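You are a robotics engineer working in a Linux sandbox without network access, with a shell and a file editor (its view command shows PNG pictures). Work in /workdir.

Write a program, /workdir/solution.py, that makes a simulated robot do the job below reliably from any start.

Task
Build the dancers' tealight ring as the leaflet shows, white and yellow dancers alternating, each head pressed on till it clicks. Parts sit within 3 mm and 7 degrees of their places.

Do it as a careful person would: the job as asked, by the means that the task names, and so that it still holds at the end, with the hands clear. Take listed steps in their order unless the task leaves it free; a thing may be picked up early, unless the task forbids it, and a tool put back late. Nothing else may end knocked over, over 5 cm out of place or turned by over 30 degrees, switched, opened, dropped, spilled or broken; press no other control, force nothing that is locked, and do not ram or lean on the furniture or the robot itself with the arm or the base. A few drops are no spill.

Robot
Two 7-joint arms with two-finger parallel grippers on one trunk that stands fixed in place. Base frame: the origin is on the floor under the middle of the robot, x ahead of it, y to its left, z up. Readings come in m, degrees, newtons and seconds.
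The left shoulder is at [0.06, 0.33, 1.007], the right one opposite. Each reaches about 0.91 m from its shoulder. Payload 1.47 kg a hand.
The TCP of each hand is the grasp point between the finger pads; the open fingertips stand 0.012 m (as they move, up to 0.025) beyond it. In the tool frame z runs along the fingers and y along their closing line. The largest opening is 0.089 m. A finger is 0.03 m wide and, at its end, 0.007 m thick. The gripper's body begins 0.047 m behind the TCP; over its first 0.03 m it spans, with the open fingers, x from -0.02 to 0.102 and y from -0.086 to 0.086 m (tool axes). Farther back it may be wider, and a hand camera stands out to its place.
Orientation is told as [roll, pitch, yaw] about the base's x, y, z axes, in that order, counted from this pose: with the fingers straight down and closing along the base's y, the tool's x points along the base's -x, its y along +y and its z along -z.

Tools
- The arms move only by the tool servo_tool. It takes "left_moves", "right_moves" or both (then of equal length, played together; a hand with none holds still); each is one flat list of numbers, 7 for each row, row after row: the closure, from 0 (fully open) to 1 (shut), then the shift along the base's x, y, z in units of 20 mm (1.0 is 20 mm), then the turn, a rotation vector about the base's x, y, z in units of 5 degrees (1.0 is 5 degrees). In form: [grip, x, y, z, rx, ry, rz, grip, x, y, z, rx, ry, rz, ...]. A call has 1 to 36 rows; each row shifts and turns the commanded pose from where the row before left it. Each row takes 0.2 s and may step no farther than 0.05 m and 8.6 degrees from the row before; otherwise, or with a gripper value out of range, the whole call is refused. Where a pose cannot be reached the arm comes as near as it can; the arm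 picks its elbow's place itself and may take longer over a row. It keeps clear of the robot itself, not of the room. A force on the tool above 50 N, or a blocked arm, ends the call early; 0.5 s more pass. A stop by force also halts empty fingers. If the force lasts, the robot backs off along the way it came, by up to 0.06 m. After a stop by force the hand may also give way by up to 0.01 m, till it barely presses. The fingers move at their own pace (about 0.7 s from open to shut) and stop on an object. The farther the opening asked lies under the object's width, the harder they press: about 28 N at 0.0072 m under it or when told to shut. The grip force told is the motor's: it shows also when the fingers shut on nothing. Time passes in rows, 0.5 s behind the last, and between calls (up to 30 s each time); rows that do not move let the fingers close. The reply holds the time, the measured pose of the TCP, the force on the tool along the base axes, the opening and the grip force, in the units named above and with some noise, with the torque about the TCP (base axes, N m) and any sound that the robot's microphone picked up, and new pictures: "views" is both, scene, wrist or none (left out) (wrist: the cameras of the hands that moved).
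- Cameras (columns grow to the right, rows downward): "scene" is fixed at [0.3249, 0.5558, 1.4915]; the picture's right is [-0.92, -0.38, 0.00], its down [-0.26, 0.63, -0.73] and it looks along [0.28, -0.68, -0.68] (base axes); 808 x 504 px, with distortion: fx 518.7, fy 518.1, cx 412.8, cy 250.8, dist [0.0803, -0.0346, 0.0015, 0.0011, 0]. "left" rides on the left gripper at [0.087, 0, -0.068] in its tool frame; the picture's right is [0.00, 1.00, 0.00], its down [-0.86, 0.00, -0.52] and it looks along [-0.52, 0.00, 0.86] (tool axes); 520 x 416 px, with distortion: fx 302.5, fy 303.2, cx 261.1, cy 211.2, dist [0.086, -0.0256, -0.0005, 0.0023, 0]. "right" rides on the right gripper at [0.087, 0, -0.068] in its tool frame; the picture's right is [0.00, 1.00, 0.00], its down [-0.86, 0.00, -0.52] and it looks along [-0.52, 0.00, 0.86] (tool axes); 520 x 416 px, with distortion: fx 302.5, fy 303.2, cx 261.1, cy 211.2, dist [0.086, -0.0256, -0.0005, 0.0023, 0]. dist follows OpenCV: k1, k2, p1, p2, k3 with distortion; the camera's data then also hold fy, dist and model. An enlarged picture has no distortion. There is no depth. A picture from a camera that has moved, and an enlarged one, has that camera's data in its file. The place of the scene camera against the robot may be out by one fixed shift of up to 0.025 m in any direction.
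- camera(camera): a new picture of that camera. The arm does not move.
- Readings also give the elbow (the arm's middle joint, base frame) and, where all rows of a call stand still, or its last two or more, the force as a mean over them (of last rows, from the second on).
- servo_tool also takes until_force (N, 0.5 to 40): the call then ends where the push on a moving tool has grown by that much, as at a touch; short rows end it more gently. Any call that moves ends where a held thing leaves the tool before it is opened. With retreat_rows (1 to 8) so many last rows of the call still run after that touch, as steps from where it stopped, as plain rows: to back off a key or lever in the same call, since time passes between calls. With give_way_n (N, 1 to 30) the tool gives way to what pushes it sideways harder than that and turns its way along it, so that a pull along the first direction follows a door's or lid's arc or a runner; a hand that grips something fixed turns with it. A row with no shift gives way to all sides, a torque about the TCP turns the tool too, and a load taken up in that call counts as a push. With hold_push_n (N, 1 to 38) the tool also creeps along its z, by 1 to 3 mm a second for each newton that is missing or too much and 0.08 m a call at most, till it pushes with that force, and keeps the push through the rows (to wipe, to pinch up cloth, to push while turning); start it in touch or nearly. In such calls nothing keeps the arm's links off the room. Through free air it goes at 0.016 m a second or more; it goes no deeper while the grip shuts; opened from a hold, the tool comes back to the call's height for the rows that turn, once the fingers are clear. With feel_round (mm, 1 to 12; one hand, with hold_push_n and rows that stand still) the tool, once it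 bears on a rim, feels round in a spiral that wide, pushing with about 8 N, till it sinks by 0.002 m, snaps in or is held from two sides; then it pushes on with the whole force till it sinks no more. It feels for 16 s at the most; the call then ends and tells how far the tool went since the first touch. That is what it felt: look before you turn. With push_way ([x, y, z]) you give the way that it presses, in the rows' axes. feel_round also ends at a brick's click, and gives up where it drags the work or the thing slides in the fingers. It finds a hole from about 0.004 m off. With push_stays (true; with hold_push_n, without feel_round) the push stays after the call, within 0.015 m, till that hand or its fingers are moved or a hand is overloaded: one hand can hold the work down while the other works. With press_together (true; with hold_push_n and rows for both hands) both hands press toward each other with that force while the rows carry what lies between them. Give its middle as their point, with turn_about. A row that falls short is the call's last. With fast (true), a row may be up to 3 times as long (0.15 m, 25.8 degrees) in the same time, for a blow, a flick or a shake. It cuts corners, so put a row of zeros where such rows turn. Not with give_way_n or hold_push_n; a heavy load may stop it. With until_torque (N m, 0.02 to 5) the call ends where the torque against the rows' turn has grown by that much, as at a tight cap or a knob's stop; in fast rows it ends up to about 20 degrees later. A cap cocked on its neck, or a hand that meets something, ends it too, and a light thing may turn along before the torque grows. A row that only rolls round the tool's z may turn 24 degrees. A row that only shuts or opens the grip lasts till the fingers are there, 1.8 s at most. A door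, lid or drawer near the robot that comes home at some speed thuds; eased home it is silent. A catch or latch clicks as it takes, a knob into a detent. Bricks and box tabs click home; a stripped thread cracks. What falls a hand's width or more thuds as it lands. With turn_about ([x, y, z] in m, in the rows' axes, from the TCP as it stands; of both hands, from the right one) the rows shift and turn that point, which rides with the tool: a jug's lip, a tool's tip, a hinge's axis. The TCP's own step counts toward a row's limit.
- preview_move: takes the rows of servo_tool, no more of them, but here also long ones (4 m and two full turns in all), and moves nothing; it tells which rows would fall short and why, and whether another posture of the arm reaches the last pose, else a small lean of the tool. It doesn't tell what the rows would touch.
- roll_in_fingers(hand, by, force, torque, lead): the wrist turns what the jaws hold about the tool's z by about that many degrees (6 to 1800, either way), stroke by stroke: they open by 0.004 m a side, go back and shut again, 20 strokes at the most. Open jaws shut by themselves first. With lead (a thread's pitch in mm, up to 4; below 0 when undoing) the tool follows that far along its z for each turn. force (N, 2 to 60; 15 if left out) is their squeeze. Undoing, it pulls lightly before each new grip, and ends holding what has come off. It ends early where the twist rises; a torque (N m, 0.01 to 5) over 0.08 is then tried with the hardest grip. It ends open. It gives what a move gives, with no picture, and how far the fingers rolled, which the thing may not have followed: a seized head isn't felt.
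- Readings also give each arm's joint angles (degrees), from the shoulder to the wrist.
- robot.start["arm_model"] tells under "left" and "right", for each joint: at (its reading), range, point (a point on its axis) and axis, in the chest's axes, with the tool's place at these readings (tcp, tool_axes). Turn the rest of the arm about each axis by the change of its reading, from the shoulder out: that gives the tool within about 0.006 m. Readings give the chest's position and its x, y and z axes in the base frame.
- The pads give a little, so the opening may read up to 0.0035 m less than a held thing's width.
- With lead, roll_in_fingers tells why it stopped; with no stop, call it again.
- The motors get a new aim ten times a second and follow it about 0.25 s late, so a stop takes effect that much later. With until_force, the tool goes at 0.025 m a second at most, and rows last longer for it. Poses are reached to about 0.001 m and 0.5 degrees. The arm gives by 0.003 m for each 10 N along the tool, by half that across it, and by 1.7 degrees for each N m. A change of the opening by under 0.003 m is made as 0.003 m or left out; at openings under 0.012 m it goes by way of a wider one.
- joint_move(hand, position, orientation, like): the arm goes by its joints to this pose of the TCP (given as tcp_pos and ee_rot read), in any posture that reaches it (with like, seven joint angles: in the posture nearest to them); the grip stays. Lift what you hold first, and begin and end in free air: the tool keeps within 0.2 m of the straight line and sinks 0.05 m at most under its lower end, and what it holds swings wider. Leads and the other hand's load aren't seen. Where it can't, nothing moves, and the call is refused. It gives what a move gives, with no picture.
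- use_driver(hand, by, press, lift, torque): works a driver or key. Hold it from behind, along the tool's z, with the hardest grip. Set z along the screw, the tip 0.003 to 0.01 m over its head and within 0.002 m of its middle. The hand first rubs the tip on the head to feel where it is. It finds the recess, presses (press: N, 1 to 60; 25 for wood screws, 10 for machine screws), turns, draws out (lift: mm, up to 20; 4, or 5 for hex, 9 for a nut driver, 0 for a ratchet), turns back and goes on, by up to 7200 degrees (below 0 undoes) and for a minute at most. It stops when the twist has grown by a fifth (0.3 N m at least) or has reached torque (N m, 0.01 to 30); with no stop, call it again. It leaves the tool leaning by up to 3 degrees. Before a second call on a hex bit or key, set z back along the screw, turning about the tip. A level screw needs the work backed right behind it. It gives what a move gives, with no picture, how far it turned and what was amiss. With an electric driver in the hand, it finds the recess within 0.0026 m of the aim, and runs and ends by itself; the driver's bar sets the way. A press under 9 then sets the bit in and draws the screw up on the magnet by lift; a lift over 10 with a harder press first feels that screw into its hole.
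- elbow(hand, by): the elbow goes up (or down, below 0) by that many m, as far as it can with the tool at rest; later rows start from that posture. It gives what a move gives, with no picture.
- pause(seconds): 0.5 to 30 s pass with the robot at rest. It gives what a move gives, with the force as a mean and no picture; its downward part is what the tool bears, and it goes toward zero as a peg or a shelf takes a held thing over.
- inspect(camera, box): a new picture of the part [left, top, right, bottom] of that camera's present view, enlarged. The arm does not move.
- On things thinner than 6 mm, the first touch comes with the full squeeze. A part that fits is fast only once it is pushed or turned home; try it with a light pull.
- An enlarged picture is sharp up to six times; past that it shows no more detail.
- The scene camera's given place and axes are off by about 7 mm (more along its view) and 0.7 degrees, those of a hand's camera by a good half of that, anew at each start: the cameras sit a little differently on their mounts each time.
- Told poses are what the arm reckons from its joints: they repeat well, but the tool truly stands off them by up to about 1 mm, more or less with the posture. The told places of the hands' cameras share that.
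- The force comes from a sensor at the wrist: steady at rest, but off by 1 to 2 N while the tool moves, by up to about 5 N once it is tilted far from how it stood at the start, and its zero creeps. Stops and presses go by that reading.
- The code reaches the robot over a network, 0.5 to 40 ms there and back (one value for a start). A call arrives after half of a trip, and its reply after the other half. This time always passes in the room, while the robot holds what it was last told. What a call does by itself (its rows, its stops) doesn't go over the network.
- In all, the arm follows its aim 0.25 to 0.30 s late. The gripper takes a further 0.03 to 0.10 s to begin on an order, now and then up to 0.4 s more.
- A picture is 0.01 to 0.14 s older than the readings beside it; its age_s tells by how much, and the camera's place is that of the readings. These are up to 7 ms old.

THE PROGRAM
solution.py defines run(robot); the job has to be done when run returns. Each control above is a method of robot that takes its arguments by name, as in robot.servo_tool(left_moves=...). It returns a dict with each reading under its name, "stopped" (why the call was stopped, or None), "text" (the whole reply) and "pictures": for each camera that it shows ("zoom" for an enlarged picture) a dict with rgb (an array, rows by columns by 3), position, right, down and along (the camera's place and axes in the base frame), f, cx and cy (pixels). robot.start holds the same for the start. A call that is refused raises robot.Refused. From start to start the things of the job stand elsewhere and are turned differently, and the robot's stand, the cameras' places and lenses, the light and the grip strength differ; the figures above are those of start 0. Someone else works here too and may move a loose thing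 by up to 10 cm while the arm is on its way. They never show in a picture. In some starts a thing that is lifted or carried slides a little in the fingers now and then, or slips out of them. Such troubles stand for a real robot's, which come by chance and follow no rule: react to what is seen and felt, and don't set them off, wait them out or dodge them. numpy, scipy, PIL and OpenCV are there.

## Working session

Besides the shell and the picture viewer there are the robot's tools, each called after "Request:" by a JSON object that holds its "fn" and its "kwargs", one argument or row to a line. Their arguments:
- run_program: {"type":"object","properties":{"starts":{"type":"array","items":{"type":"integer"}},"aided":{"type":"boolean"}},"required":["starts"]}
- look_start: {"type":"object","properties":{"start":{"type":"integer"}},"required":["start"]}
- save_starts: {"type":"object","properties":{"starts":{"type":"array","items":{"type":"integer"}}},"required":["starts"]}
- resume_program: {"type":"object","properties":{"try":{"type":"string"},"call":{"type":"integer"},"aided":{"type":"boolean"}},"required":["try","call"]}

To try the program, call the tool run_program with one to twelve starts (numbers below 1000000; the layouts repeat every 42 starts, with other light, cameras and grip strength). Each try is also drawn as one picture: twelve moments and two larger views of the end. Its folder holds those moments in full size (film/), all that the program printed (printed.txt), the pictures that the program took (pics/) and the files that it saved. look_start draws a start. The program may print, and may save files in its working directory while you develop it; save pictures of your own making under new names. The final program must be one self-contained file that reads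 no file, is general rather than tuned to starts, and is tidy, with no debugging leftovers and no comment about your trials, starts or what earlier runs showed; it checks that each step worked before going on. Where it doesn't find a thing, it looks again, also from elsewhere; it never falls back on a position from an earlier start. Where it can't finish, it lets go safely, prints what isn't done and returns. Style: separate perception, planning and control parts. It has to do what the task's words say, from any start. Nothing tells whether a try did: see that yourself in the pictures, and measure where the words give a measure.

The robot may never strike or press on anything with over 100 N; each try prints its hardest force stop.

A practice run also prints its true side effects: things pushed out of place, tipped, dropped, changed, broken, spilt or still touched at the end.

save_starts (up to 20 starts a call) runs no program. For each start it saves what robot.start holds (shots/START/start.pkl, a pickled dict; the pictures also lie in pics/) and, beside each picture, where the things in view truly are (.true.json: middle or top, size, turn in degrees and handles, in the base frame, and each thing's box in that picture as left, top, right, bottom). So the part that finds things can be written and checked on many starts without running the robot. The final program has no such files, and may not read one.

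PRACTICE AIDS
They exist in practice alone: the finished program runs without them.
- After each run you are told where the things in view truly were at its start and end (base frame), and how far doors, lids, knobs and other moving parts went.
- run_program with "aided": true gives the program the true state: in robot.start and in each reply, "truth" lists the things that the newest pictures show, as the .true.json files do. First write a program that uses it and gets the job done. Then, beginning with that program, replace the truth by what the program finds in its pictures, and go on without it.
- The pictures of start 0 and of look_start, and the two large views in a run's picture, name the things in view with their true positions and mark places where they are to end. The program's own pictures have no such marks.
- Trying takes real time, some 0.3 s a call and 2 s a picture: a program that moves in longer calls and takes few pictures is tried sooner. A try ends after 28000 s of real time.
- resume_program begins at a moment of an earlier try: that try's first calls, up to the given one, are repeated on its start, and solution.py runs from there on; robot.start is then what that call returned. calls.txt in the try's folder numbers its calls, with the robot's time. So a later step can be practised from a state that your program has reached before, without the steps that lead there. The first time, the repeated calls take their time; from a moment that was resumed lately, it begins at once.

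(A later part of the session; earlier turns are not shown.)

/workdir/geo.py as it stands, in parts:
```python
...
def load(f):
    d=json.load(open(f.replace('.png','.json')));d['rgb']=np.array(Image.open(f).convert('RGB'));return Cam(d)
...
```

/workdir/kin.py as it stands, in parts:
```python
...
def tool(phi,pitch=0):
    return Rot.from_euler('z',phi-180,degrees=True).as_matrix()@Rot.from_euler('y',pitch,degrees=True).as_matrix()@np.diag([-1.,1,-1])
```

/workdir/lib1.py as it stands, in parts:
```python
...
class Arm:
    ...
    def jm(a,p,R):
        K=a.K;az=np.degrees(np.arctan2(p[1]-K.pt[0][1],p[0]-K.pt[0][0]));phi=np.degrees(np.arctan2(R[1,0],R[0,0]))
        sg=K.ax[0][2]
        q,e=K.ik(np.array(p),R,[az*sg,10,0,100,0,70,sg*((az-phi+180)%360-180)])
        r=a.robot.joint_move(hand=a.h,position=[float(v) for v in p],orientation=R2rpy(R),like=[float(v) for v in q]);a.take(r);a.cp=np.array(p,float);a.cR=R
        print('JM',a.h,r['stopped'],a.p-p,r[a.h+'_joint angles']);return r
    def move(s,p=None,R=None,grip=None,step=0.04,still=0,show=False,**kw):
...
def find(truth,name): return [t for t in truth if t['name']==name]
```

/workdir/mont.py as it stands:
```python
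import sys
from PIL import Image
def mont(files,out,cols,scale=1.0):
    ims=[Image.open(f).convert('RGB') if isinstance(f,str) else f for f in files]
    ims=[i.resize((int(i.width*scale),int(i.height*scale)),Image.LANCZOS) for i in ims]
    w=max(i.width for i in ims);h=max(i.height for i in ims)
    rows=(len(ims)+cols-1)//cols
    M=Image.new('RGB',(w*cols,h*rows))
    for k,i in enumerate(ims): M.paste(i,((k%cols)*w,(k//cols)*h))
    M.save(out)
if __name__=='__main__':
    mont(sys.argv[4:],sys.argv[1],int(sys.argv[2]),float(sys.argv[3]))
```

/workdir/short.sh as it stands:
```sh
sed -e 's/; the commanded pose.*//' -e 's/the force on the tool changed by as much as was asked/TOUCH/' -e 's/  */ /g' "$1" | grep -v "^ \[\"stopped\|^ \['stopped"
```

View /workdir/pics/a.png

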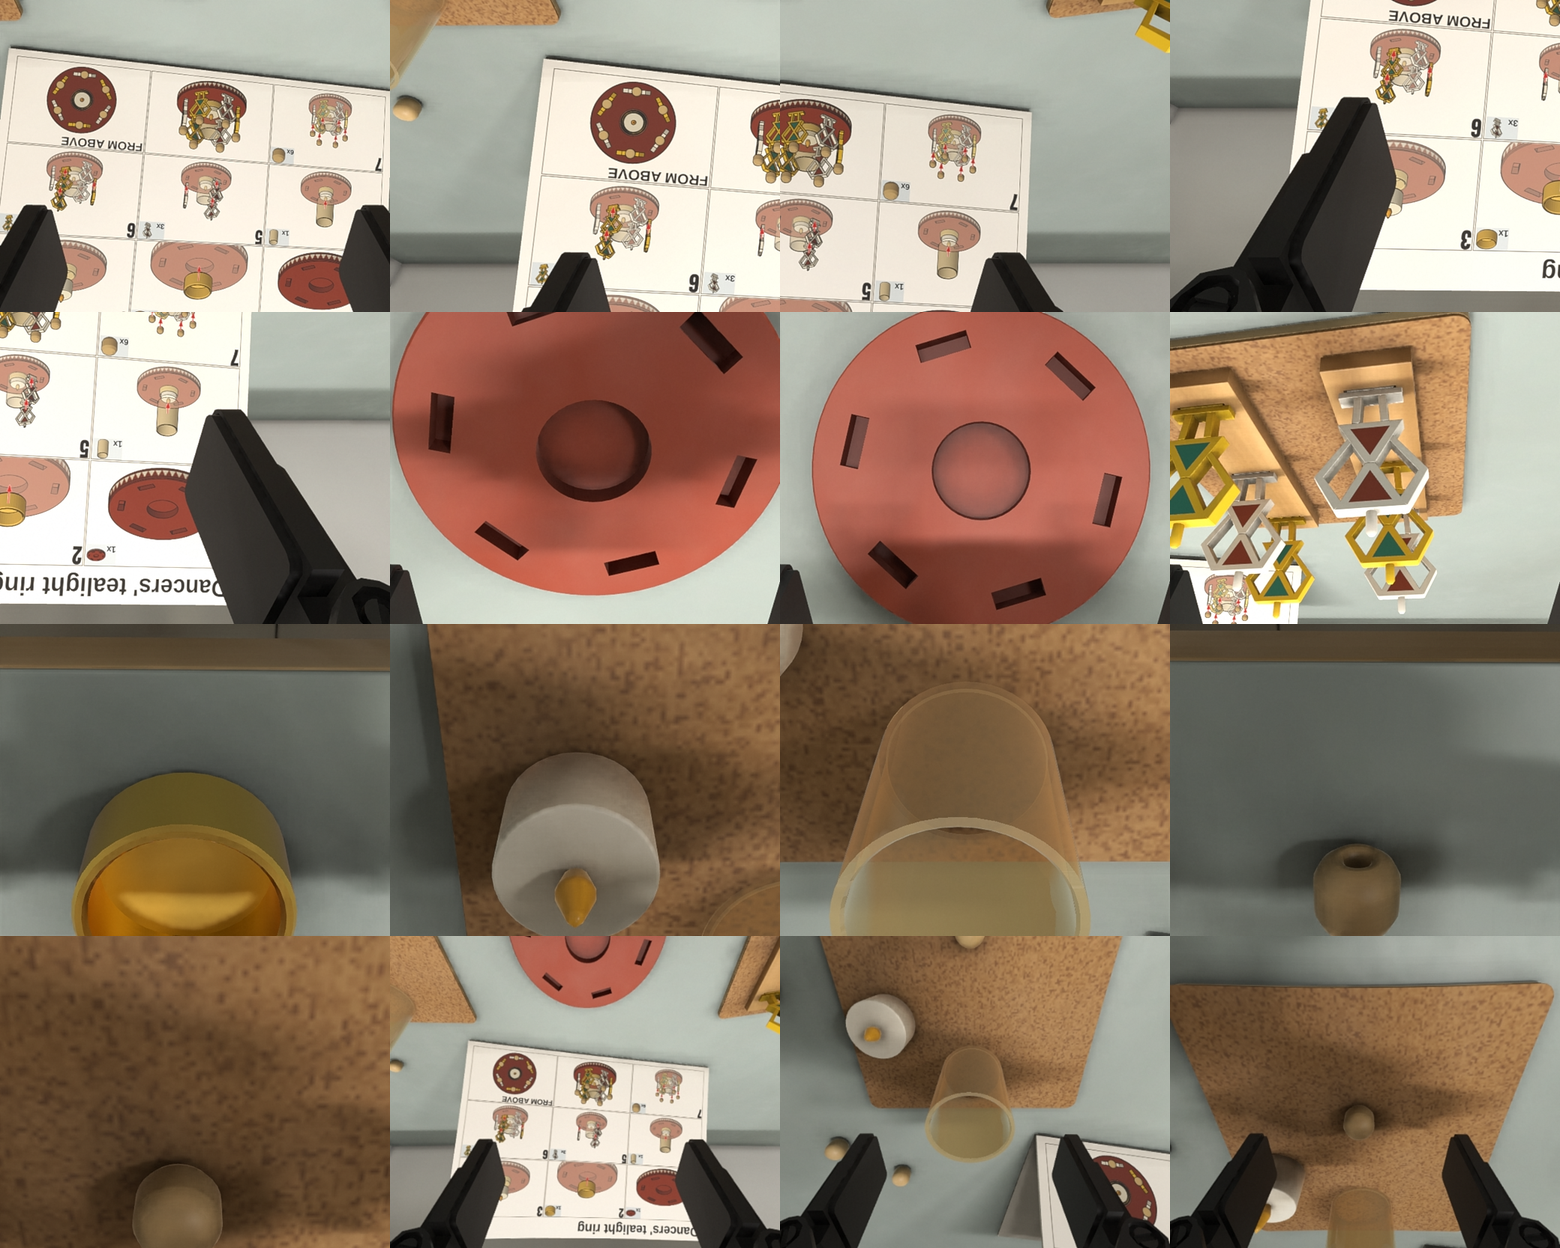

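```bash
cd /workdir && cat > exp3.py <<'E'
def tip(w): return .012+.055*np.cos(np.arcsin((w/2-.009)/.055))-.04204
def run(robot):
    T=robot.start['truth']
    L=Arm(robot,'left');A=Arm(robot,'right')
    disc=find(T,'slotted disc')[0];D=np.array(disc['centre']);yaw=disc['yaw']
    def look(a):
        return robot.camera(camera=a.h)
    L.jm(np.array([.45,.40,1.0]),tool(90))
    # lift disc by annulus, right arm; closing axis along -y
    e=np.array([0,-1.,0]);R=tool(180)
    g=D+e*.049
    A.jm(np.array([g[0],g[1],.9]),R)
    A.move([g[0],g[1],.7505+.0204],grip=.12,until_force=5)
    A.move(grip=1,still=2)
    look(A)
    A.move(A.cp+[0,0,.02],still=2);look(A);robot.camera(camera='scene');robot.inspect(camera='scene',box=[300,250,600,437])
    print(A.r['right_torque'])
    A.move(A.cp+[.04,0,0]);r=A.move(A.cp+[0,0,-.025],until_force=4)
    A.move(grip=.12,still=2);A.move(A.cp+[0,0,.15]);r=look(A)
    r=robot.camera(camera='scene');T2=r['truth']
    print(find(T2,'slotted disc'),find(r['truth'],'slotted disc'))
    disc=find(T2,'slotted disc')[0];D=np.array(disc['centre']);yaw=disc['yaw']
    def part(name,w,tipz,phi,open_):
        o=find(T,name)[0];c=np.array(o['centre']);f=o['foot_top_z'][0];R=tool(phi)
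        A.move([A.cp[0],A.cp[1],.95]);A.jm(np.array([c[0],c[1],.95]),R)
        A.move([c[0],c[1],f+tipz+tip(w)],grip=open_);A.move(grip=1,still=2);A.move([c[0],c[1],.95]);look(A)
        return tipz+tip(w)
    h=part('brass holder',.046,.012,90,.25)
    A.move([D[0],D[1],.95]);A.move([D[0],D[1],.762+h]);look(A)
    A.move([D[0],D[1],.745+h],until_force=5);print('foot',A.p[2]-h)
    if A.p[2]-h>.752:A.move(hold_push_n=6,feel_round=4,still=1);print('foot',A.p[2]-h)
    A.move(grip=.25,still=2);C=A.p.copy();A.move(A.cp+[0,0,.1]);look(A)
    h=part('battery tealight',.038,.016,90,.35)
    A.move([C[0],C[1],.95]);A.move([C[0],C[1],.777+h]);look(A)
    A.move([C[0],C[1],.745+h],until_force=5);print('foot',A.p[2]-h)
    if A.p[2]-h>.765:A.move(hold_push_n=6,feel_round=4,still=1);print('foot',A.p[2]-h)
    r=A.move(grip=.35,still=2);A.move(A.cp+[0,0,.1]);r=look(A);print(find(r['truth'],'battery tealight'),find(r['truth'],'brass holder'))
    h=part('clear tube shade',.053,.05,90,.15)
    A.move([C[0],C[1],.95]);A.move([C[0],C[1],.80+h]);look(A)
    A.move([C[0],C[1],.755+h],until_force=5);print('foot',A.p[2]-h)
    if A.p[2]-h>.762:A.move(hold_push_n=6,feel_round=4,still=1);print('foot',A.p[2]-h)
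    r=A.move(grip=.15,still=2);A.move(A.cp+[0,0,.1]);r=look(A);print(find(r['truth'],'clear tube shade'),find(r['truth'],'slotted disc'))
    disc=find(r['truth'],'slotted disc')[0];D=np.array(disc['centre']);yaw=disc['yaw']
    A.move([.45,-.3,1.0])
    ds=sorted(find(T,'dancer'),key=lambda d:d['centre'][1])
    for d,k in zip(ds[:2],(0,1)):
        c=np.array(d['centre']);R=tool(d['yaw'])
        L.jm(np.array([c[0],c[1],.97]),R);L.move([c[0],c[1],.83],grip=.65);L.move(grip=1,still=2);L.move([c[0],c[1],.97])
        a=yaw+30+60*(k+3);s=D+.062*np.array([np.cos(np.radians(a)),np.sin(np.radians(a)),0])
        phi=min((a+90,a-90),key=lambda p:abs((p+60+180)%360-180))
        L.jm(np.array([s[0],s[1],.97]),tool(phi));L.move([s[0],s[1],.848]);look(L)
        L.move([s[0],s[1],.828],until_force=6)
        if L.p[2]>.835:L.move(hold_push_n=6,feel_round=4,still=1)
        L.move(grip=.75,still=2);L.move([s[0],s[1],.97]);r=look(L);print(find(r['truth'],'dancer'))
    L.jm(np.array([.45,.40,1.0]),tool(90))
    robot.camera(camera='scene')
E
cat kin.py lib1.py exp3.py > solution.py; grep -il "disc" runs/*/*.txt | head; ls runs/006_start0
```

```text
runs/001_start0/printed.txt
runs/007_start1/printed.txt
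calls.txt
film
film.png
pics
printed.txt
solution.py
```

Request:
{"fn": "run_program", "kwargs": {
  "starts": [1],
  "aided": true
}}

```text
start 1: the program ran to its end; ended at 131 s after 81 calls; force stops 0; side effects: none; picture: runs/009_start1/film.png
truly, at the start (base frame, m): slotted disc middle [0.492, 0.018, 0.749], turned -73.0 degrees; dancer middle [0.405, 0.316, 0.791], turned -81.0 degrees; dancer middle [0.474, 0.327, 0.791], turned -81.0 degrees; dancer middle [0.543, 0.338, 0.791], turned -81.0 degrees; dancer middle [0.558, 0.249, 0.791], turned -81.0 degrees; dancer middle [0.489, 0.238, 0.791], turned -81.0 degrees; dancer middle [0.42, 0.227, 0.791], turned -81.0 degrees; brass holder middle [0.345, 0.04, 0.752], turned 33.0 degrees; battery tealight middle [0.527, -0.3, 0.77], turned -89.0 degrees; clear tube shade middle [0.572, -0.238, 0.785], turned -89.0 degrees; bead head middle [0.349, -0.193, 0.749], turned -91.0 degrees; bead head middle [0.699, -0.319, 0.749], turned -121.0 degrees; bead head middle [0.658, -0.378, 0.749], turned -146.0 degrees; bead head middle [0.341, -0.267, 0.749], turned 2.0 degrees; bead head middle [0.472, -0.238, 0.757], turned -89.0 degrees; bead head middle [0.506, -0.387, 0.749], turned -143.0 degrees
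truly, at the end (base frame, m): slotted disc middle [0.534, 0.018, 0.749], turned -79.0 degrees; dancer middle [0.405, 0.316, 0.791], turned -81.0 degrees; dancer middle [0.474, 0.327, 0.791], turned -81.0 degrees; dancer middle [0.543, 0.338, 0.791], turned -81.0 degrees; dancer middle [0.557, 0.249, 0.791], turned -81.0 degrees; dancer middle [0.474, 0.006, 0.791], turned -79.0 degrees; dancer middle [0.494, 0.063, 0.791], turned -139.0 degrees; brass holder middle [0.534, 0.018, 0.76], turned 35.0 degrees; battery tealight middle [0.533, 0.019, 0.775], turned -89.0 degrees; clear tube shade middle [0.533, 0.019, 0.795], turned -89.0 degrees; bead head middle [0.349, -0.193, 0.749], turned -91.0 degrees; bead head middle [0.699, -0.319, 0.749], turned -121.0 degrees; bead head middle [0.658, -0.378, 0.749], turned -146.0 degrees; bead head middle [0.341, -0.267, 0.749], turned 2.0 degrees; bead head middle [0.472, -0.238, 0.757], turned -89.0 degrees; bead head middle [0.506, -0.387, 0.749], turned -143.0 degrees
', 'centre': [0.557, 0.249, 0.791], 'size': [0.052, 0.008, 0.087], 'yaw': -81.0, 'tilt': 0, 'foot_top_z': [0.748, 0.835]}, {'name': 'dancer', 'centre': [0.488, 0.238, 0.791], 'size': [0.052, 0.008, 0.087], 'yaw': -81.0, 'tilt': 0, 'foot_top_z': [0.748, 0.835]}, {'name': 'dancer', 'centre': [0.494, 0.063, 0.791], 'size': [0.052, 0.008, 0.087], 'yaw': -139.0, 'tilt': 0, 'foot_top_z': [0.748, 0.835]}]
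JM left None [-0.0002  0.0003 -0.0004] [18.7, -5.9, -6.4, 123.1, -0.6, 62.8, -68.0]
115.7 left p [0.4891 0.2377 0.8301] err [ 0.1 -0.3  0.1] [0.1 0.  0.2] w 0.0312 F [-0.1  0.2  0.6]
117.2 left p [0.4886 0.2382 0.8296] err [-0.4  0.2 -0.4] [0.1 0.  0.2] w 0.008 F [-0.3  0.2  0.3]
118.6 left p [0.4886 0.2381 0.9698] err [-0.4  0.1 -0.2] [ 0.  -0.1  0.2] w 0.008 F [0.2 0.5 0.1]
JM left None [ 0.0003  0.0016 -0.0001] [36.5, 10.4, 1.7, 103.7, -0.4, 65.9, -40.7]
122.9 left p [0.4734 0.0054 0.8479] err [ 0.3  0.2 -0.1] [-0.   0.1 -0. ] w 0.008 F [0.  0.2 0.2]
STOP stopped in row 1 (left hand): the force on the tool changed by as much as was asked; the commanded pose now lies on the row's line, as far along as the tool got
124.7 left p [0.4739 0.0056 0.8294] err [0.8 0.4 1.4] [-0.   0.1 -0. ] w 0.008 F [0.2 0.2 0.5]
     ["stopped in row 1 (left hand): the force on the tool changed by as much as was asked; the commanded pose now lies on the row's line, as far along as the tool got"]
126.0 left p [0.4739 0.0056 0.8295] err [0.  0.  0.1] [0. 0. 0.] w 0.022 F [0.  0.3 0.4]
127.4 left p [0.4719 0.0051 0.9686] err [-1.2 -0.1 -1.4] [-0.1 -0.   0. ] w 0.022 F [-0.3  0.2 -0.5]
[{'name': 'dancer', 'centre': [0.405, 0.316, 0.791], 'size': [0.052, 0.008, 0.087], 'yaw': -81.0, 'tilt': 0, 'foot_top_z': [0.748, 0.835]}, {'name': 'dancer', 'centre': [0.474, 0.327, 0.791], 'size': [0.052, 0.008, 0.087], 'yaw': -81.0, 'tilt': 0, 'foot_top_z': [0.748, 0.835]}, {'name': 'dancer', 'centre': [0.543, 0.338, 0.791], 'size': [0.052, 0.008, 0.087], 'yaw': -81.0, 'tilt': 0, 'foot_top_z': [0.748, 0.835]}, {'name': 'dancer', 'centre': [0.557, 0.249, 0.791], 'size': [0.052, 0.008, 0.087], 'yaw': -81.0, 'tilt': 0, 'foot_top_z': [0.748, 0.835]}, {'name': 'dancer', 'centre': [0.474, 0.006, 0.791], 'size': [0.052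, 0.008, 0.087], 'yaw': -79.0, 'tilt': 0, 'foot_top_z': [0.748, 0.835]}, {'name': 'dancer', 'centre': [0.494, 0.063, 0.791], 'size': [0.052, 0.008, 0.087], 'yaw': -139.0, 'tilt': 0, 'foot_top_z': [0.748, 0.835]}]
JM left None [0.0006 0.0004 0.0003] [-9.6, -15.3, -0.5, 127.3, -0.1, 67.8, 80.2]
```

```bash
cd /workdir && bash short.sh runs/009_start1/printed.txt | cut -c1-330 | head -90; tail -3 runs/009_start1/calls.txt | cut -c1-200; ls runs/009_start1/pics/*.png
```

```text
JM left None [-0.0002 0.0001 -0.0002] [-9.4, -15.2, -0.8, 127.3, -0.1, 68.0, 79.9]
JM right None [-0.0001 0.0001 -0.0001] [32.5, 14.5, 2.4, 110.1, -0.8, 55.6, -144.8]
13.8 right p [ 0.4917 -0.0311 0.7705] err [-0.3 -0.1 -0.4] [ 0.1 -0.2 -0.1] w 0.0781 F [-0.1 -0.4 -0.3]
15.1 right p [ 0.4915 -0.031 0.7706] err [-0.5 0. -0.3] [ 0.1 -0.1 -0.1] w 0.0612 F [-0.5 -1. 0.3]
16.3 right p [ 0.4923 -0.0311 0.7905] err [ 0.3 -0.1 -0.4] [ 0.2 0. -0.1] w 0.0612 F [ 0.2 -0.3 -4.4]
[-0.16, 0.01, 0.0]
17.4 right p [ 0.5315 -0.0315 0.7904] err [-0.5 -0.5 -0.5] [ 0. -0.1 0. ] w 0.0612 F [-0.3 -0.2 -4.5]
STOP stopped in row 1 (right hand): TOUCH
19.2 right p [ 0.5322 -0.0312 0.7706] err [ 0.2 -0.2 4.7] [-0.1 -0. -0.1] w 0.0612 F [ 0.2 0. -2.9]
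20.8 right p [ 0.5321 -0.0313 0.7705] err [-0.1 -0.1 -0.1] [0. 0. 0.] w 0.0781 F [ 0.2 -0.1 0. ]
22.9 right p [ 0.5317 -0.0313 0.9202] err [-0.5 -0.1 -0.4] [0. 0. 0.] w 0.0781 F [ 0.4 -0.2 -0.1]
[{'name': 'slotted disc', 'centre': [0.532, 0.018, 0.749], 'size': [0.16, 0.16, 0.018], 'yaw': -73.0, 'tilt': 0, 'foot_top_z': [0.74, 0.758]}] [{'name': 'slotted disc', 'centre': [0.532, 0.018, 0.749], 'size': [0.16, 0.16, 0.018], 'yaw': -73.0, 'tilt': 0, 'foot_top_z': [0.74, 0.758]}]
23.7 right p [ 0.5318 -0.0314 0.9487] err [-0.4 -0.2 -1.3] [0. 0. 0.] w 0.0781 F [ 0.2 -0.4 -0.1]
JM right None [-0.0003 -0.0001 0.0002] [44.3, 0.5, 8.0, 119.2, 0.2, 60.2, -37.7]
29.0 right p [0.3448 0.0406 0.7748] err [-0.2 0.6 -0.3] [ 0.1 -0.2 0. ] w 0.0673 F [0.4 0. 0. ]
30.6 right p [0.3451 0.0401 0.7747] err [ 0.1 0.1 -0.4] [0.1 0. 0. ] w 0.046 F [0.3 0.1 0.2]
32.1 right p [0.3448 0.0395 0.9493] err [-0.2 -0.5 -0.7] [ 0.1 -0.1 0. ] w 0.046 F [ 0.2 -0.1 -1.3]
33.7 right p [0.532 0.0183 0.9494] err [ 0. 0.3 -0.6] [-0.1 0.1 -0.1] w 0.046 F [-0.2 0.2 -0.8]
35.2 right p [0.5322 0.0175 0.7972] err [ 0.2 -0.5 0.1] [-0.1 0.1 0. ] w 0.046 F [-0.3 -0.5 -1.1]
STOP stopped in row 1 (right hand): TOUCH
36.5 right p [0.5323 0.0178 0.7908] err [ 0.3 -0.2 10.7] [-0.1 0.1 0. ] w 0.046 F [ 0. -0.1 -0.8]
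foot 0.7556516554121111
54.2 right p [0.5335 0.0174 0.7816] err [ 1.2 -0.4 -9.2] [ 0.1 -0. 0.7] w 0.0456 F [ 0.3 -4.3 6.6]
 ['the right tool went since the first touch: [0.0009, -0.0005, -0.0008]']
foot 0.7464516554121111
56.4 right p [0.5336 0.0174 0.7817] err [ 1.3 -0.4 -9.1] [ 0.1 -0. 0.7] w 0.0673 F [-0.1 -0.1 0.4]
57.8 right p [0.5308 0.0201 0.8789] err [ -1.5 2.3 -11.9] [0.1 0.1 0.2] w 0.0673 F [-0.1 -0.1 -0.1]
58.9 right p [0.5302 0.0204 0.9376] err [ -2.1 2.6 -12.4] [0.1 0.1 0.2] w 0.0673 F [0.2 0. 0. ]
JM right None [ 0.0001 0.0008 -0.0001] [14.3, 0.8, -10.6, 118.9, 0.2, 60.3, -86.6]
63.5 right p [ 0.5267 -0.3003 0.7878] err [-0.3 -0.3 -0.2] [-0.1 -0. -0.1] w 0.058 F [-0.1 0.2 0. ]
65.0 right p [ 0.5267 -0.3003 0.7879] err [-0.3 -0.3 -0.1] [-0.1 -0. -0.1] w 0.0376 F [-0.3 -0.1 0.1]
66.6 right p [ 0.5268 -0.3002 0.9501] err [-0.2 -0.2 0.1] [ 0. -0.1 -0.1] w 0.0376 F [ 0.1 -0.3 0.1]
68.9 right p [0.5335 0.0179 0.9496] err [-0.1 0.5 -0.4] [-0.1 -0.1 -0.1] w 0.0376 F [-0.1 0.1 -0.1]
70.4 right p [0.5331 0.0172 0.8174] err [-0.5 -0.2 0.4] [-0.1 -0. -0.1] w 0.0376 F [ 0.1 -0.1 -0.1]
STOP stopped in row 1 (right hand): TOUCH
72.3 right p [0.5337 0.0177 0.7963] err [ 0.1 0.3 11.3] [-0.1 -0. -0.1] w 0.0376 F [-0.1 -0.2 0.6]
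foot 0.7562567308680401
73.7 right p [0.5337 0.0177 0.7963] err [0. 0. 0.] [0. 0. 0.] w 0.0572 F [-0.1 -0.1 0.1]
74.9 right p [0.5331 0.0172 0.8958] err [-0.6 -0.5 -0.5] [0. 0. 0.] w 0.0572 F [ 0. -0.2 -0.5]
[{'name': 'battery tealight', 'centre': [0.534, 0.018, 0.775], 'size': [0.038, 0.038, 0.045], 'yaw': -89.0, 'tilt': 0, 'foot_top_z': [0.753, 0.798]}] [{'name': 'brass holder', 'centre': [0.534, 0.017, 0.76], 'size': [0.046, 0.046, 0.024], 'yaw': 34.0, 'tilt': 0, 'foot_top_z': [0.748, 0.772]}]
75.9 right p [0.5331 0.0172 0.9497] err [-0.6 -0.5 -0.3] [0. 0. 0.] w 0.0572 F [ 0. -0.1 0.2]
JM right None [ 0.0002 -0.0008 0.0006] [12.1, 10.4, -2.2, 106.9, 0.6, 62.7, -80.4]
78.7 right p [ 0.5718 -0.238 0.8204] err [-0.2 0. 0.3] [-0.1 -0. -0.1] w 0.0752 F [ 0. -0.2 0.2]
80.2 right p [ 0.5714 -0.238 0.8204] err [-0.6 0. 0.3] [-0.1 -0.1 -0.1] w 0.0528 F [ 0.3 -0.1 0.1]
81.6 right p [ 0.5722 -0.2383 0.9502] err [ 0.2 -0.3 0.2] [-0.1 -0.1 -0.1] w 0.0528 F [ 0. -0.2 -0.4]
83.8 right p [0.5339 0.0172 0.9504] err [ 0.3 -0.2 0.4] [-0.1 -0.1 -0.1] w 0.0528 F [-0.2 -0.3 -0.3]
84.9 right p [0.5341 0.0167 0.8729] err [ 0.5 -0.7 0.8] [-0.1 -0.1 -0.1] w 0.0528 F [-0.4 0. -0.6]
STOP stopped in row 2 (right hand): TOUCH
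87.5 right p [0.5338 0.0175 0.8331] err [0.2 0.1 6. ] [-0.1 -0.1 -0.1] w 0.0528 F [-0.1 -0.3 0.3]
foot 0.7609983659634645
89.1 right p [0.5339 0.0176 0.8331] err [0.1 0.1 0. ] [0. 0. 0.] w 0.0752 F [ 0.3 -0.1 -0.1]
90.2 right p [0.5334 0.0173 0.9319] err [-0.4 -0.2 -1.2] [0. 0. 0.] w 0.0752 F [ 0.2 0.1 -0.5]
[{'name': 'clear tube shade', 'centre': [0.534, 0.018, 0.795], 'size': [0.053, 0.053, 0.075], 'yaw': -89.0, 'tilt': 0, 'foot_top_z': [0.758, 0.833]}] [{'name': 'slotted disc', 'centre': [0.534, 0.017, 0.749], 'size': [0.16, 0.16, 0.018], 'yaw': -79.0, 'tilt': 0, 'foot_top_z': [0.74, 0.758]}]
92.6 right p [ 0.4494 -0.3006 0.9992] err [-0.6 -0.6 -0.8] [-0.1 0.1 0. ] w 0.0752 F [0.7 0. 0. ]
JM left None [ 0. -0.0001 0.0001] [18.5, -18.3, -2.2, 135.0, -0.9, 63.4, -64.3]
97.6 left p [0.4199 0.2276 0.8302] err [-0.1 0.6 0.2] [-0.2 -0.1 0.1] w 0.0308 F [-0.1 0.2 0.4]
99.1 left p [0.4199 0.2276 0.8301] err [-0.1 0.6 0.1] [-0.2 -0.1 0.1] w 0.008 F [ 0. -0.1 0.2]
100.5 left p [0.4196 0.2271 0.9696] err [-0.4 0.1 -0.4] [-0.2 -0.2 0.1] w 0.008 F [-0.1 0.2 0. ]
JM left None [-0. 0.0009 0.0007] [27.8, 7.2, 3.8, 107.6, -0.3, 65.2, -107.1]
104.2 left p [0.4931 0.0644 0.8486] err [-0.2 0.6 0.6] [ 0.2 -0.1 -0.2] w 0.008 F [-0.6 0.1 0. ]
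STOP stopped in row 1 (left hand): TOUCH
105.5 left p [0.4935 0.0646 0.8404] err [ 0.2 0.8 12.4] [ 0.1 -0.2 -0.2] w 0.008 F [-0.1 0.4 0.6]
STOP stopped in row 2 (left hand): it sank and bears again, or is held from two sides
109.2 left p [0.4943 0.0642 0.83 ] err [ 0.8 -0.4 -10.4] [0.2 0.5 0.2] w 0.008 F [-0.4 0.3 1.5]
 ['the left tool went since the first touch: [0.0007, -0.0002, -0.01]', 'stopped in row 2 (left hand): it sank and bears again, or is held from two sides
110.6 left p [0.4943 0.0642 0.8301] err [0. 0. 0.1] [-0.1 0. -0. ] w 0.022 F [-0.1 0.1 0.5]
112.8 left p [0.4943 0.0631 0.9688] err [ 1. -0.7 -1.2] [-0.1 -0.1 -0. ] w 0.022 F [-0.2 0.1 0.2]
[{'name': 'dancer', 'centre': [0.405, 0.316, 0.791], 'size': [0.052, 0.008, 0.087], 'yaw': -81.0, 'tilt': 0, 'foot_top_z': [0.748, 0.835]}, {'name': 'dancer', 'centre': [0.474, 0.327, 0.791], 'size': [0.052, 0.008, 0.087], 'yaw': -81.0, 'tilt': 0, 'foot_top_z': [0.748, 0.835]}, {'name': 'dancer', 'centre': [0.543, 0.338, 0.791],
JM left None [-0.0002 0.0003 -0.0004] [18.7, -5.9, -6.4, 123.1, -0.6, 62.8, -68.0]
115.7 left p [0.4891 0.2377 0.8301] err [ 0.1 -0.3 0.1] [0.1 0. 0.2] w 0.0312 F [-0.1 0.2 0.6]
117.2 left p [0.4886 0.2382 0.8296] err [-0.4 0.2 -0.4] [0.1 0. 0.2] w 0.008 F [-0.3 0.2 0.3]
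118.6 left p [0.4886 0.2381 0.9698] err [-0.4 0.1 -0.2] [ 0. -0.1 0.2] w 0.008 F [0.2 0.5 0.1]
JM left None [ 0.0003 0.0016 -0.0001] [36.5, 10.4, 1.7, 103.7, -0.4, 65.9, -40.7]
122.9 left p [0.4734 0.0054 0.8479] err [ 0.3 0.2 -0.1] [-0. 0.1 -0. ] w 0.008 F [0. 0.2 0.2]
STOP stopped in row 1 (left hand): TOUCH
124.7 left p [0.4739 0.0056 0.8294] err [0.8 0.4 1.4] [-0. 0.1 -0. ] w 0.008 F [0.2 0.2 0.5]
126.0 left p [0.4739 0.0056 0.8295] err [0. 0. 0.1] [0. 0. 0.] w 0.022 F [0. 0.3 0.4]
127.4 left p [0.4719 0.0051 0.9686] err [-1.2 -0.1 -1.4] [-0.1 -0. 0. ] w 0.022 F [-0.3 0.2 -0.5]
[{'name': 'dancer', 'centre': [0.405, 0.316, 0.791], 'size': [0.052, 0.008, 0.087], 'yaw': -81.0, 'tilt': 0, 'foot_top_z': [0.748, 0.835]}, {'name': 'dancer', 'centre': [0.474, 0.327, 0.791], 'size': [0.052, 0.008, 0.087], 'yaw': -81.0, 'tilt': 0, 'foot_top_z': [0.748, 0.835]}, {'name': 'dancer', 'centre': [0.543, 0.338, 0.791],
JM left None [0.0006 0.0004 0.0003] [-9.6, -15.3, -0.5, 127.3, -0.1, 67.8, 80.2]
79 127.4 s camera
80 130.5 s joint_move
81 130.5 s camera
runs/009_start1/pics/000_left.png
runs/009_start1/pics/000_right.png
runs/009_start1/pics/000_scene.png
runs/009_start1/pics/007_right.png
runs/009_start1/pics/009_right.png
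runs/009_start1/pics/010_scene.png
runs/009_start1/pics/011_zoom.png
runs/009_start1/pics/017_right.png
runs/009_start1/pics/018_scene.png
runs/009_start1/pics/025_right.png
runs/009_start1/pics/029_right.png
runs/009_start1/pics/035_right.png
runs/009_start1/pics/043_right.png
runs/009_start1/pics/046_right.png
runs/009_start1/pics/051_right.png
runs/009_start1/pics/058_right.png
runs/009_start1/pics/062_right.png
runs/009_start1/pics/067_right.png
runs/009_start1/pics/077_left.png
runs/009_start1/pics/083_left.png
runs/009_start1/pics/092_left.png
runs/009_start1/pics/096_left.png
runs/009_start1/pics/099_scene.png
```

View /workdir/runs/009_start1/film.png

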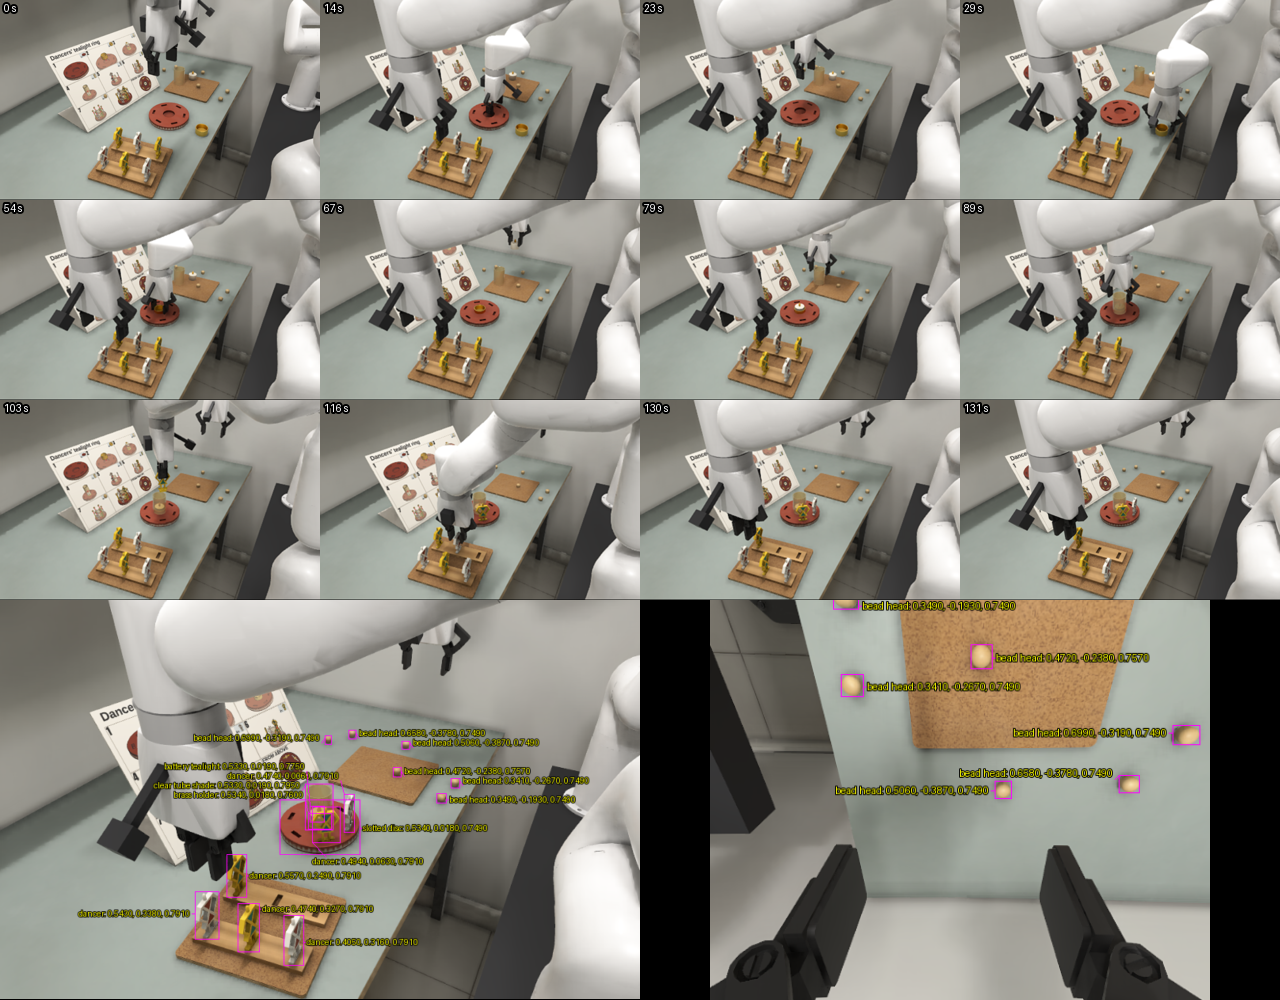

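```bash
cd /workdir && cat > exp4.py <<'E'
def tip(w): return .012+.055*np.cos(np.arcsin((w/2-.009)/.055))-.04204
def START(robot): return pickle.load(open('/workdir/shots/1/start.pkl','rb'))
def run(robot):
    robot.start['arm_model']=1
    L=Arm(robot,'left');A=Arm(robot,'right')
    def look(a):
        return robot.camera(camera=a.h)
    def at(a,c,phi,pitch):
        R=tool(phi,pitch);a.jm(np.array(c)-R@[0.087,0,-0.068],R)
    # upright bead
    c=np.array([.472,-.238]);h=.004+.025
    A.jm(np.array([*c,.9]),tool(-79));A.move([*c,.748+h],grip=.55);look(A);A.move(grip=1,still=2);A.move([*c,.92]);look(A)
    p=np.array([.474,.0058])
    A.move([*p,.92]);A.move([*p,.845+h]);look(A);robot.inspect(camera='right',box=[190,200,330,312])
    A.move([*p,.822+h],until_force=3);print('foot',A.p[2]-h);robot.inspect(camera='right',box=[190,200,330,312])
    for f in (3,6,10,14,18,22,26):
        r=A.move(hold_push_n=f,still=4);print(f,'foot',A.p[2]-h,r['text'][-200:] if 'heard' in r['text'] else '', {k:v for k,v in r.items() if k not in('text','pictures','truth') and not k.startswith(('left','right','chest'))})
    robot.inspect(camera='right',box=[190,200,330,312])
    A.move(grip=.6,still=2);A.move([*p,.92]);r=look(A);print(find(r['truth'],'bead head'),find(r['truth'],'dancer'))
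    # lying bead
    c=np.array([.349,-.193]);
    A.jm(np.array([*c,.86]),tool(-90));look(A);robot.inspect(camera='right',box=[190,100,330,212])
    A.jm(np.array([*c,.86]),tool(0));look(A);robot.inspect(camera='right',box=[190,100,330,212])
    A.jm(np.array([*c,.86]),tool(90));look(A);robot.inspect(camera='right',box=[190,100,330,212])
E
cat kin.py lib1.py exp4.py > solution.py
```

```text
(no output)
```

Request:
{"fn": "resume_program", "kwargs": {
  "try": "009_start1",
  "call": 81,
  "aided": true
}}

```text
start 1: the program ran to its end; ended at 166 s after 32 calls; force stops 0; side effects: none; picture: runs/010_start1/film.png
truly, at the start (base frame, m): slotted disc middle [0.492, 0.018, 0.749], turned -73.0 degrees; dancer middle [0.405, 0.316, 0.791], turned -81.0 degrees; dancer middle [0.474, 0.327, 0.791], turned -81.0 degrees; dancer middle [0.543, 0.338, 0.791], turned -81.0 degrees; dancer middle [0.558, 0.249, 0.791], turned -81.0 degrees; dancer middle [0.489, 0.238, 0.791], turned -81.0 degrees; dancer middle [0.42, 0.227, 0.791], turned -81.0 degrees; brass holder middle [0.345, 0.04, 0.752], turned 33.0 degrees; battery tealight middle [0.527, -0.3, 0.77], turned -89.0 degrees; clear tube shade middle [0.572, -0.238, 0.785], turned -89.0 degrees; bead head middle [0.349, -0.193, 0.749], turned -91.0 degrees; bead head middle [0.699, -0.319, 0.749], turned -121.0 degrees; bead head middle [0.658, -0.378, 0.749], turned -146.0 degrees; bead head middle [0.341, -0.267, 0.749], turned 2.0 degrees; bead head middle [0.472, -0.238, 0.757], turned -89.0 degrees; bead head middle [0.506, -0.387, 0.749], turned -143.0 degrees
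truly, at the end (base frame, m): slotted disc middle [0.534, 0.018, 0.749], turned -79.0 degrees; dancer middle [0.405, 0.316, 0.791], turned -81.0 degrees; dancer middle [0.474, 0.327, 0.791], turned -81.0 degrees; dancer middle [0.543, 0.338, 0.791], turned -81.0 degrees; dancer middle [0.557, 0.249, 0.791], turned -81.0 degrees; dancer middle [0.474, 0.006, 0.791], turned -79.0 degrees; dancer middle [0.494, 0.063, 0.791], turned -139.0 degrees; brass holder middle [0.534, 0.018, 0.76], turned 35.0 degrees; battery tealight middle [0.534, 0.019, 0.775], turned -89.0 degrees; clear tube shade middle [0.534, 0.018, 0.795], turned -88.0 degrees; bead head middle [0.349, -0.193, 0.749], turned -91.0 degrees; bead head middle [0.699, -0.319, 0.749], turned -121.0 degrees; bead head middle [0.658, -0.378, 0.749], turned -146.0 degrees; bead head middle [0.341, -0.267, 0.749], turned 2.0 degrees; bead head middle [0.474, 0.006, 0.834], turned -90.0 degrees; bead head middle [0.506, -0.387, 0.749], turned -143.0 degrees
: 'snap'}
153.7 right p [0.478  0.0078 0.839 ] err [  4.3   2.2 -15.4] [-0.5  0.6  0. ] w 0.0184 F [-0.6 -0.3 14.3]
22 foot 0.8099999999999999  {'stopped': None, 'clock': 153.7}
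155.2 right p [0.4776 0.0082 0.8239] err [  3.9   2.6 -30.5] [-0.5  0.6  0. ] w 0.0188 F [-0.3 -0.3 14.5]
26 foot 0.7948999999999999  {'stopped': None, 'clock': 155.2}
157.1 right p [0.4773 0.008  0.8241] err [  3.6   2.4 -30.3] [-0.5  0.5  0.1] w 0.0355 F [-0.4 -0.1 -0.2]
158.0 right p [0.4742 0.0053 0.8783] err [  0.2  -0.5 -41.7] [-0.2  0.1  0.1] w 0.0355 F [ 0.3 -0.3 -0.5]
[{'name': 'bead head', 'centre': [0.349, -0.193, 0.749], 'size': [0.019, 0.019, 0.019], 'yaw': -91.0, 'tilt': 90, 'foot_top_z': [0.736, 0.762]}, {'name': 'bead head', 'centre': [0.699, -0.319, 0.749], 'size': [0.019, 0.019, 0.019], 'yaw': -121.0, 'tilt': 0, 'foot_top_z': [0.74, 0.759]}, {'name': 'bead head', 'centre': [0.658, -0.378, 0.749], 'size': [0.019, 0.019, 0.019], 'yaw': -146.0, 'tilt': 0, 'foot_top_z': [0.74, 0.759]}, {'name': 'bead head', 'centre': [0.341, -0.267, 0.749], 'size': [0.019, 0.019, 0.019], 'yaw': 2.0, 'tilt': 0, 'foot_top_z': [0.74, 0.759]}, {'name': 'bead head', 'centre': [0.474, 0.006, 0.834], 'size': [0.019, 0.019, 0.019], 'yaw': -90.0, 'tilt': 0, 'foot_top_z': [0.824, 0.843]}, {'name': 'bead head', 'centre': [0.506, -0.387, 0.749], 'size': [0.019, 0.019, 0.019], 'yaw': -143.0, 'tilt': 0, 'foot_top_z': [0.74, 0.759]}] [{'name': 'dancer', 'centre': [0.405, 0.316, 0.791], 'size': [0.052, 0.008, 0.087], 'yaw': -81.0, 'tilt': 0, 'foot_top_z': [0.748, 0.835]}, {'name': 'dancer', 'centre': [0.474, 0.327, 0.791], 'size': [0.052, 0.008, 0.087], 'yaw': -81.0, 'tilt': 0, 'foot_top_z': [0.748, 0.835]}, {'name': 'dancer', 'centre': [0.543, 0.338, 0.791], 'size': [0.052, 0.008, 0.087], 'yaw': -81.0, 'tilt': 0, 'foot_top_z': [0.748, 0.835]}, {'name': 'dancer', 'centre': [0.557, 0.249, 0.791], 'size': [0.052, 0.008, 0.087], 'yaw': -81.0, 'tilt': 0, 'foot_top_z': [0.748, 0.835]}, {'name':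 'dancer', 'centre': [0.474, 0.006, 0.791], 'size': [0.052, 0.008, 0.087], 'yaw': -79.0, 'tilt': 0, 'foot_top_z': [0.748, 0.835]}, {'name': 'dancer', 'centre': [0.494, 0.063, 0.791], 'size': [0.052, 0.008, 0.087], 'yaw': -139.0, 'tilt': 0, 'foot_top_z': [0.748, 0.835]}]
JM right None [ 0.     -0.0002 -0.0001] [25.3, -19.5, 0.1, 155.7, 0.0, 44.0, 115.5]
JM right None [0.0006 0.0008 0.    ] [24.7, -19.5, 0.8, 155.7, 0.2, 43.8, 25.2]
JM right None [ 0.0007  0.0005 -0.0001] [25.8, -19.6, -0.4, 155.9, -0.3, 43.5, -64.3]
```

```bash
cd /workdir && bash short.sh runs/010_start1/printed.txt | cut -c1-400 | head -40; cd runs/010_start1/pics; ls *.png; python3 ../../../mont.py ../../../pics/a.png 4 0.75 $(ls *.png | grep -v "^000" | head -16)
```

```text
JM right None [ 0.0007 -0.0001 -0.0001] [7.9, -3.8, 4.6, 132.9, 0.4, 51.2, 90.9]
136.3 right p [ 0.4725 -0.2382 0.7776] err [ 0.5 -0.2 0.6] [-0. -0.3 0.2] w 0.0405 F [-0.4 -0.1 0. ]
137.9 right p [ 0.4726 -0.2382 0.7777] err [ 0.6 -0.2 0.7] [ 0.1 -0.3 0.2] w 0.0188 F [-0.2 -0.3 0.1]
139.4 right p [ 0.4718 -0.2383 0.9212] err [-0.2 -0.3 1.2] [0. 0. 0.2] w 0.0188 F [-0.1 -0.1 -0.2]
141.5 right p [0.4745 0.0059 0.9212] err [0.5 0.1 1.2] [0. 0. 0.2] w 0.0188 F [-0.2 -0.3 -0.3]
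142.5 right p [0.4736 0.0055 0.8748] err [-0.4 -0.3 0.8] [-0.1 0.1 0.2] w 0.0188 F [ 0. -0.4 0.3]
STOP stopped in row 1 (right hand): TOUCH
144.3 right p [0.4737 0.0056 0.8544] err [-0.3 -0.2 3.4] [0. 0. 0.2] w 0.0188 F [-0.2 -0.3 0.4]
foot 0.8254
145.9 right p [0.4742 0.006 0.8542] err [ 0.5 0.4 -0.2] [-0.1 0.1 0. ] w 0.0188 F [-0.3 -0.2 3.3]
3 foot 0.8251999999999999 {'stopped': None, 'clock': 145.9}
147.4 right p [0.475 0.0061 0.854 ] err [ 1.3 0.5 -0.4] [-0.1 0.2 0. ] w 0.0188 F [-0.7 -0.7 6.1]
6 foot 0.825 {'stopped': None, 'clock': 147.4}
149.0 right p [0.4759 0.0071 0.8533] err [ 2.2 1.5 -1.1] [-0.3 0.4 0. ] w 0.0184 F [-0.6 -1.3 10. ]
10 foot 0.8242999999999999 {'stopped': None, 'clock': 149.0}
150.6 right p [0.4774 0.0076 0.8529] err [ 3.7 2. -1.5] [-0.5 0.7 0. ] w 0.0184 F [ 0.1 -1.2 13.7]
14 foot 0.8239 {'stopped': None, 'clock': 150.6}
152.1 right p [0.4776 0.0078 0.8485] err [ 3.9 2.2 -5.9] [-0.5 0.6 0. ] w 0.0184 F [-0.4 -1.3 14.9]
 ['heard: snap']
18 foot 0.8195 99, 1.263]
right joints allow a turn about the tool's z of: [60.0, -330.0]
chest position: [-0.0003, -0.0001, 1.0071]
chest axes: [[1.0, 0.0, 0.0003], [0.0, 1.0, 0.0], [-0.0003, 0.0, 1.0]]
heard: snap {'stopped': None, 'clock': 152.1, 'heard': 'snap'}
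153.7 right p [0.478 0.0078 0.839 ] err [ 4.3 2.2 -15.4] [-0.5 0.6 0. ] w 0.0184 F [-0.6 -0.3 14.3]
22 foot 0.8099999999999999 {'stopped': None, 'clock': 153.7}
155.2 right p [0.4776 0.0082 0.8239] err [ 3.9 2.6 -30.5] [-0.5 0.6 0. ] w 0.0188 F [-0.3 -0.3 14.5]
26 foot 0.7948999999999999 {'stopped': None, 'clock': 155.2}
157.1 right p [0.4773 0.008 0.8241] err [ 3.6 2.4 -30.3] [-0.5 0.5 0.1] w 0.0355 F [-0.4 -0.1 -0.2]
158.0 right p [0.4742 0.0053 0.8783] err [ 0.2 -0.5 -41.7] [-0.2 0.1 0.1] w 0.0355 F [ 0.3 -0.3 -0.5]
[{'name': 'bead head', 'centre': [0.349, -0.193, 0.749], 'size': [0.019, 0.019, 0.019], 'yaw': -91.0, 'tilt': 90, 'foot_top_z': [0.736, 0.762]}, {'name': 'bead head', 'centre': [0.699, -0.319, 0.749], 'size': [0.019, 0.019, 0.019], 'yaw': -121.0, 'tilt': 0, 'foot_top_z': [0.74, 0.759]}, {'name': 'bead head', 'centre': [0.658, -0.378, 0.749], 'size': [0.019, 0.019, 0.019], 'yaw': -146.0, 'tilt': 0,
JM right None [ 0. -0.0002 -0.0001] [25.3, -19.5, 0.1, 155.7, 0.0, 44.0, 115.5]
JM right None [0.0006 0.0008 0. ] [24.7, -19.5, 0.8, 155.7, 0.2, 43.8, 25.2]
JM right None [ 0.0007 0.0005 -0.0001] [25.8, -19.6, -0.4, 155.9, -0.3, 43.5, -64.3]
100_scene.png
103_right.png
107_right.png
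110_right.png
111_zoom.png
113_zoom.png
123_zoom.png
126_right.png
128_right.png
129_zoom.png
132_right.png
133_zoom.png
135_right.png
136_zoom.png
```

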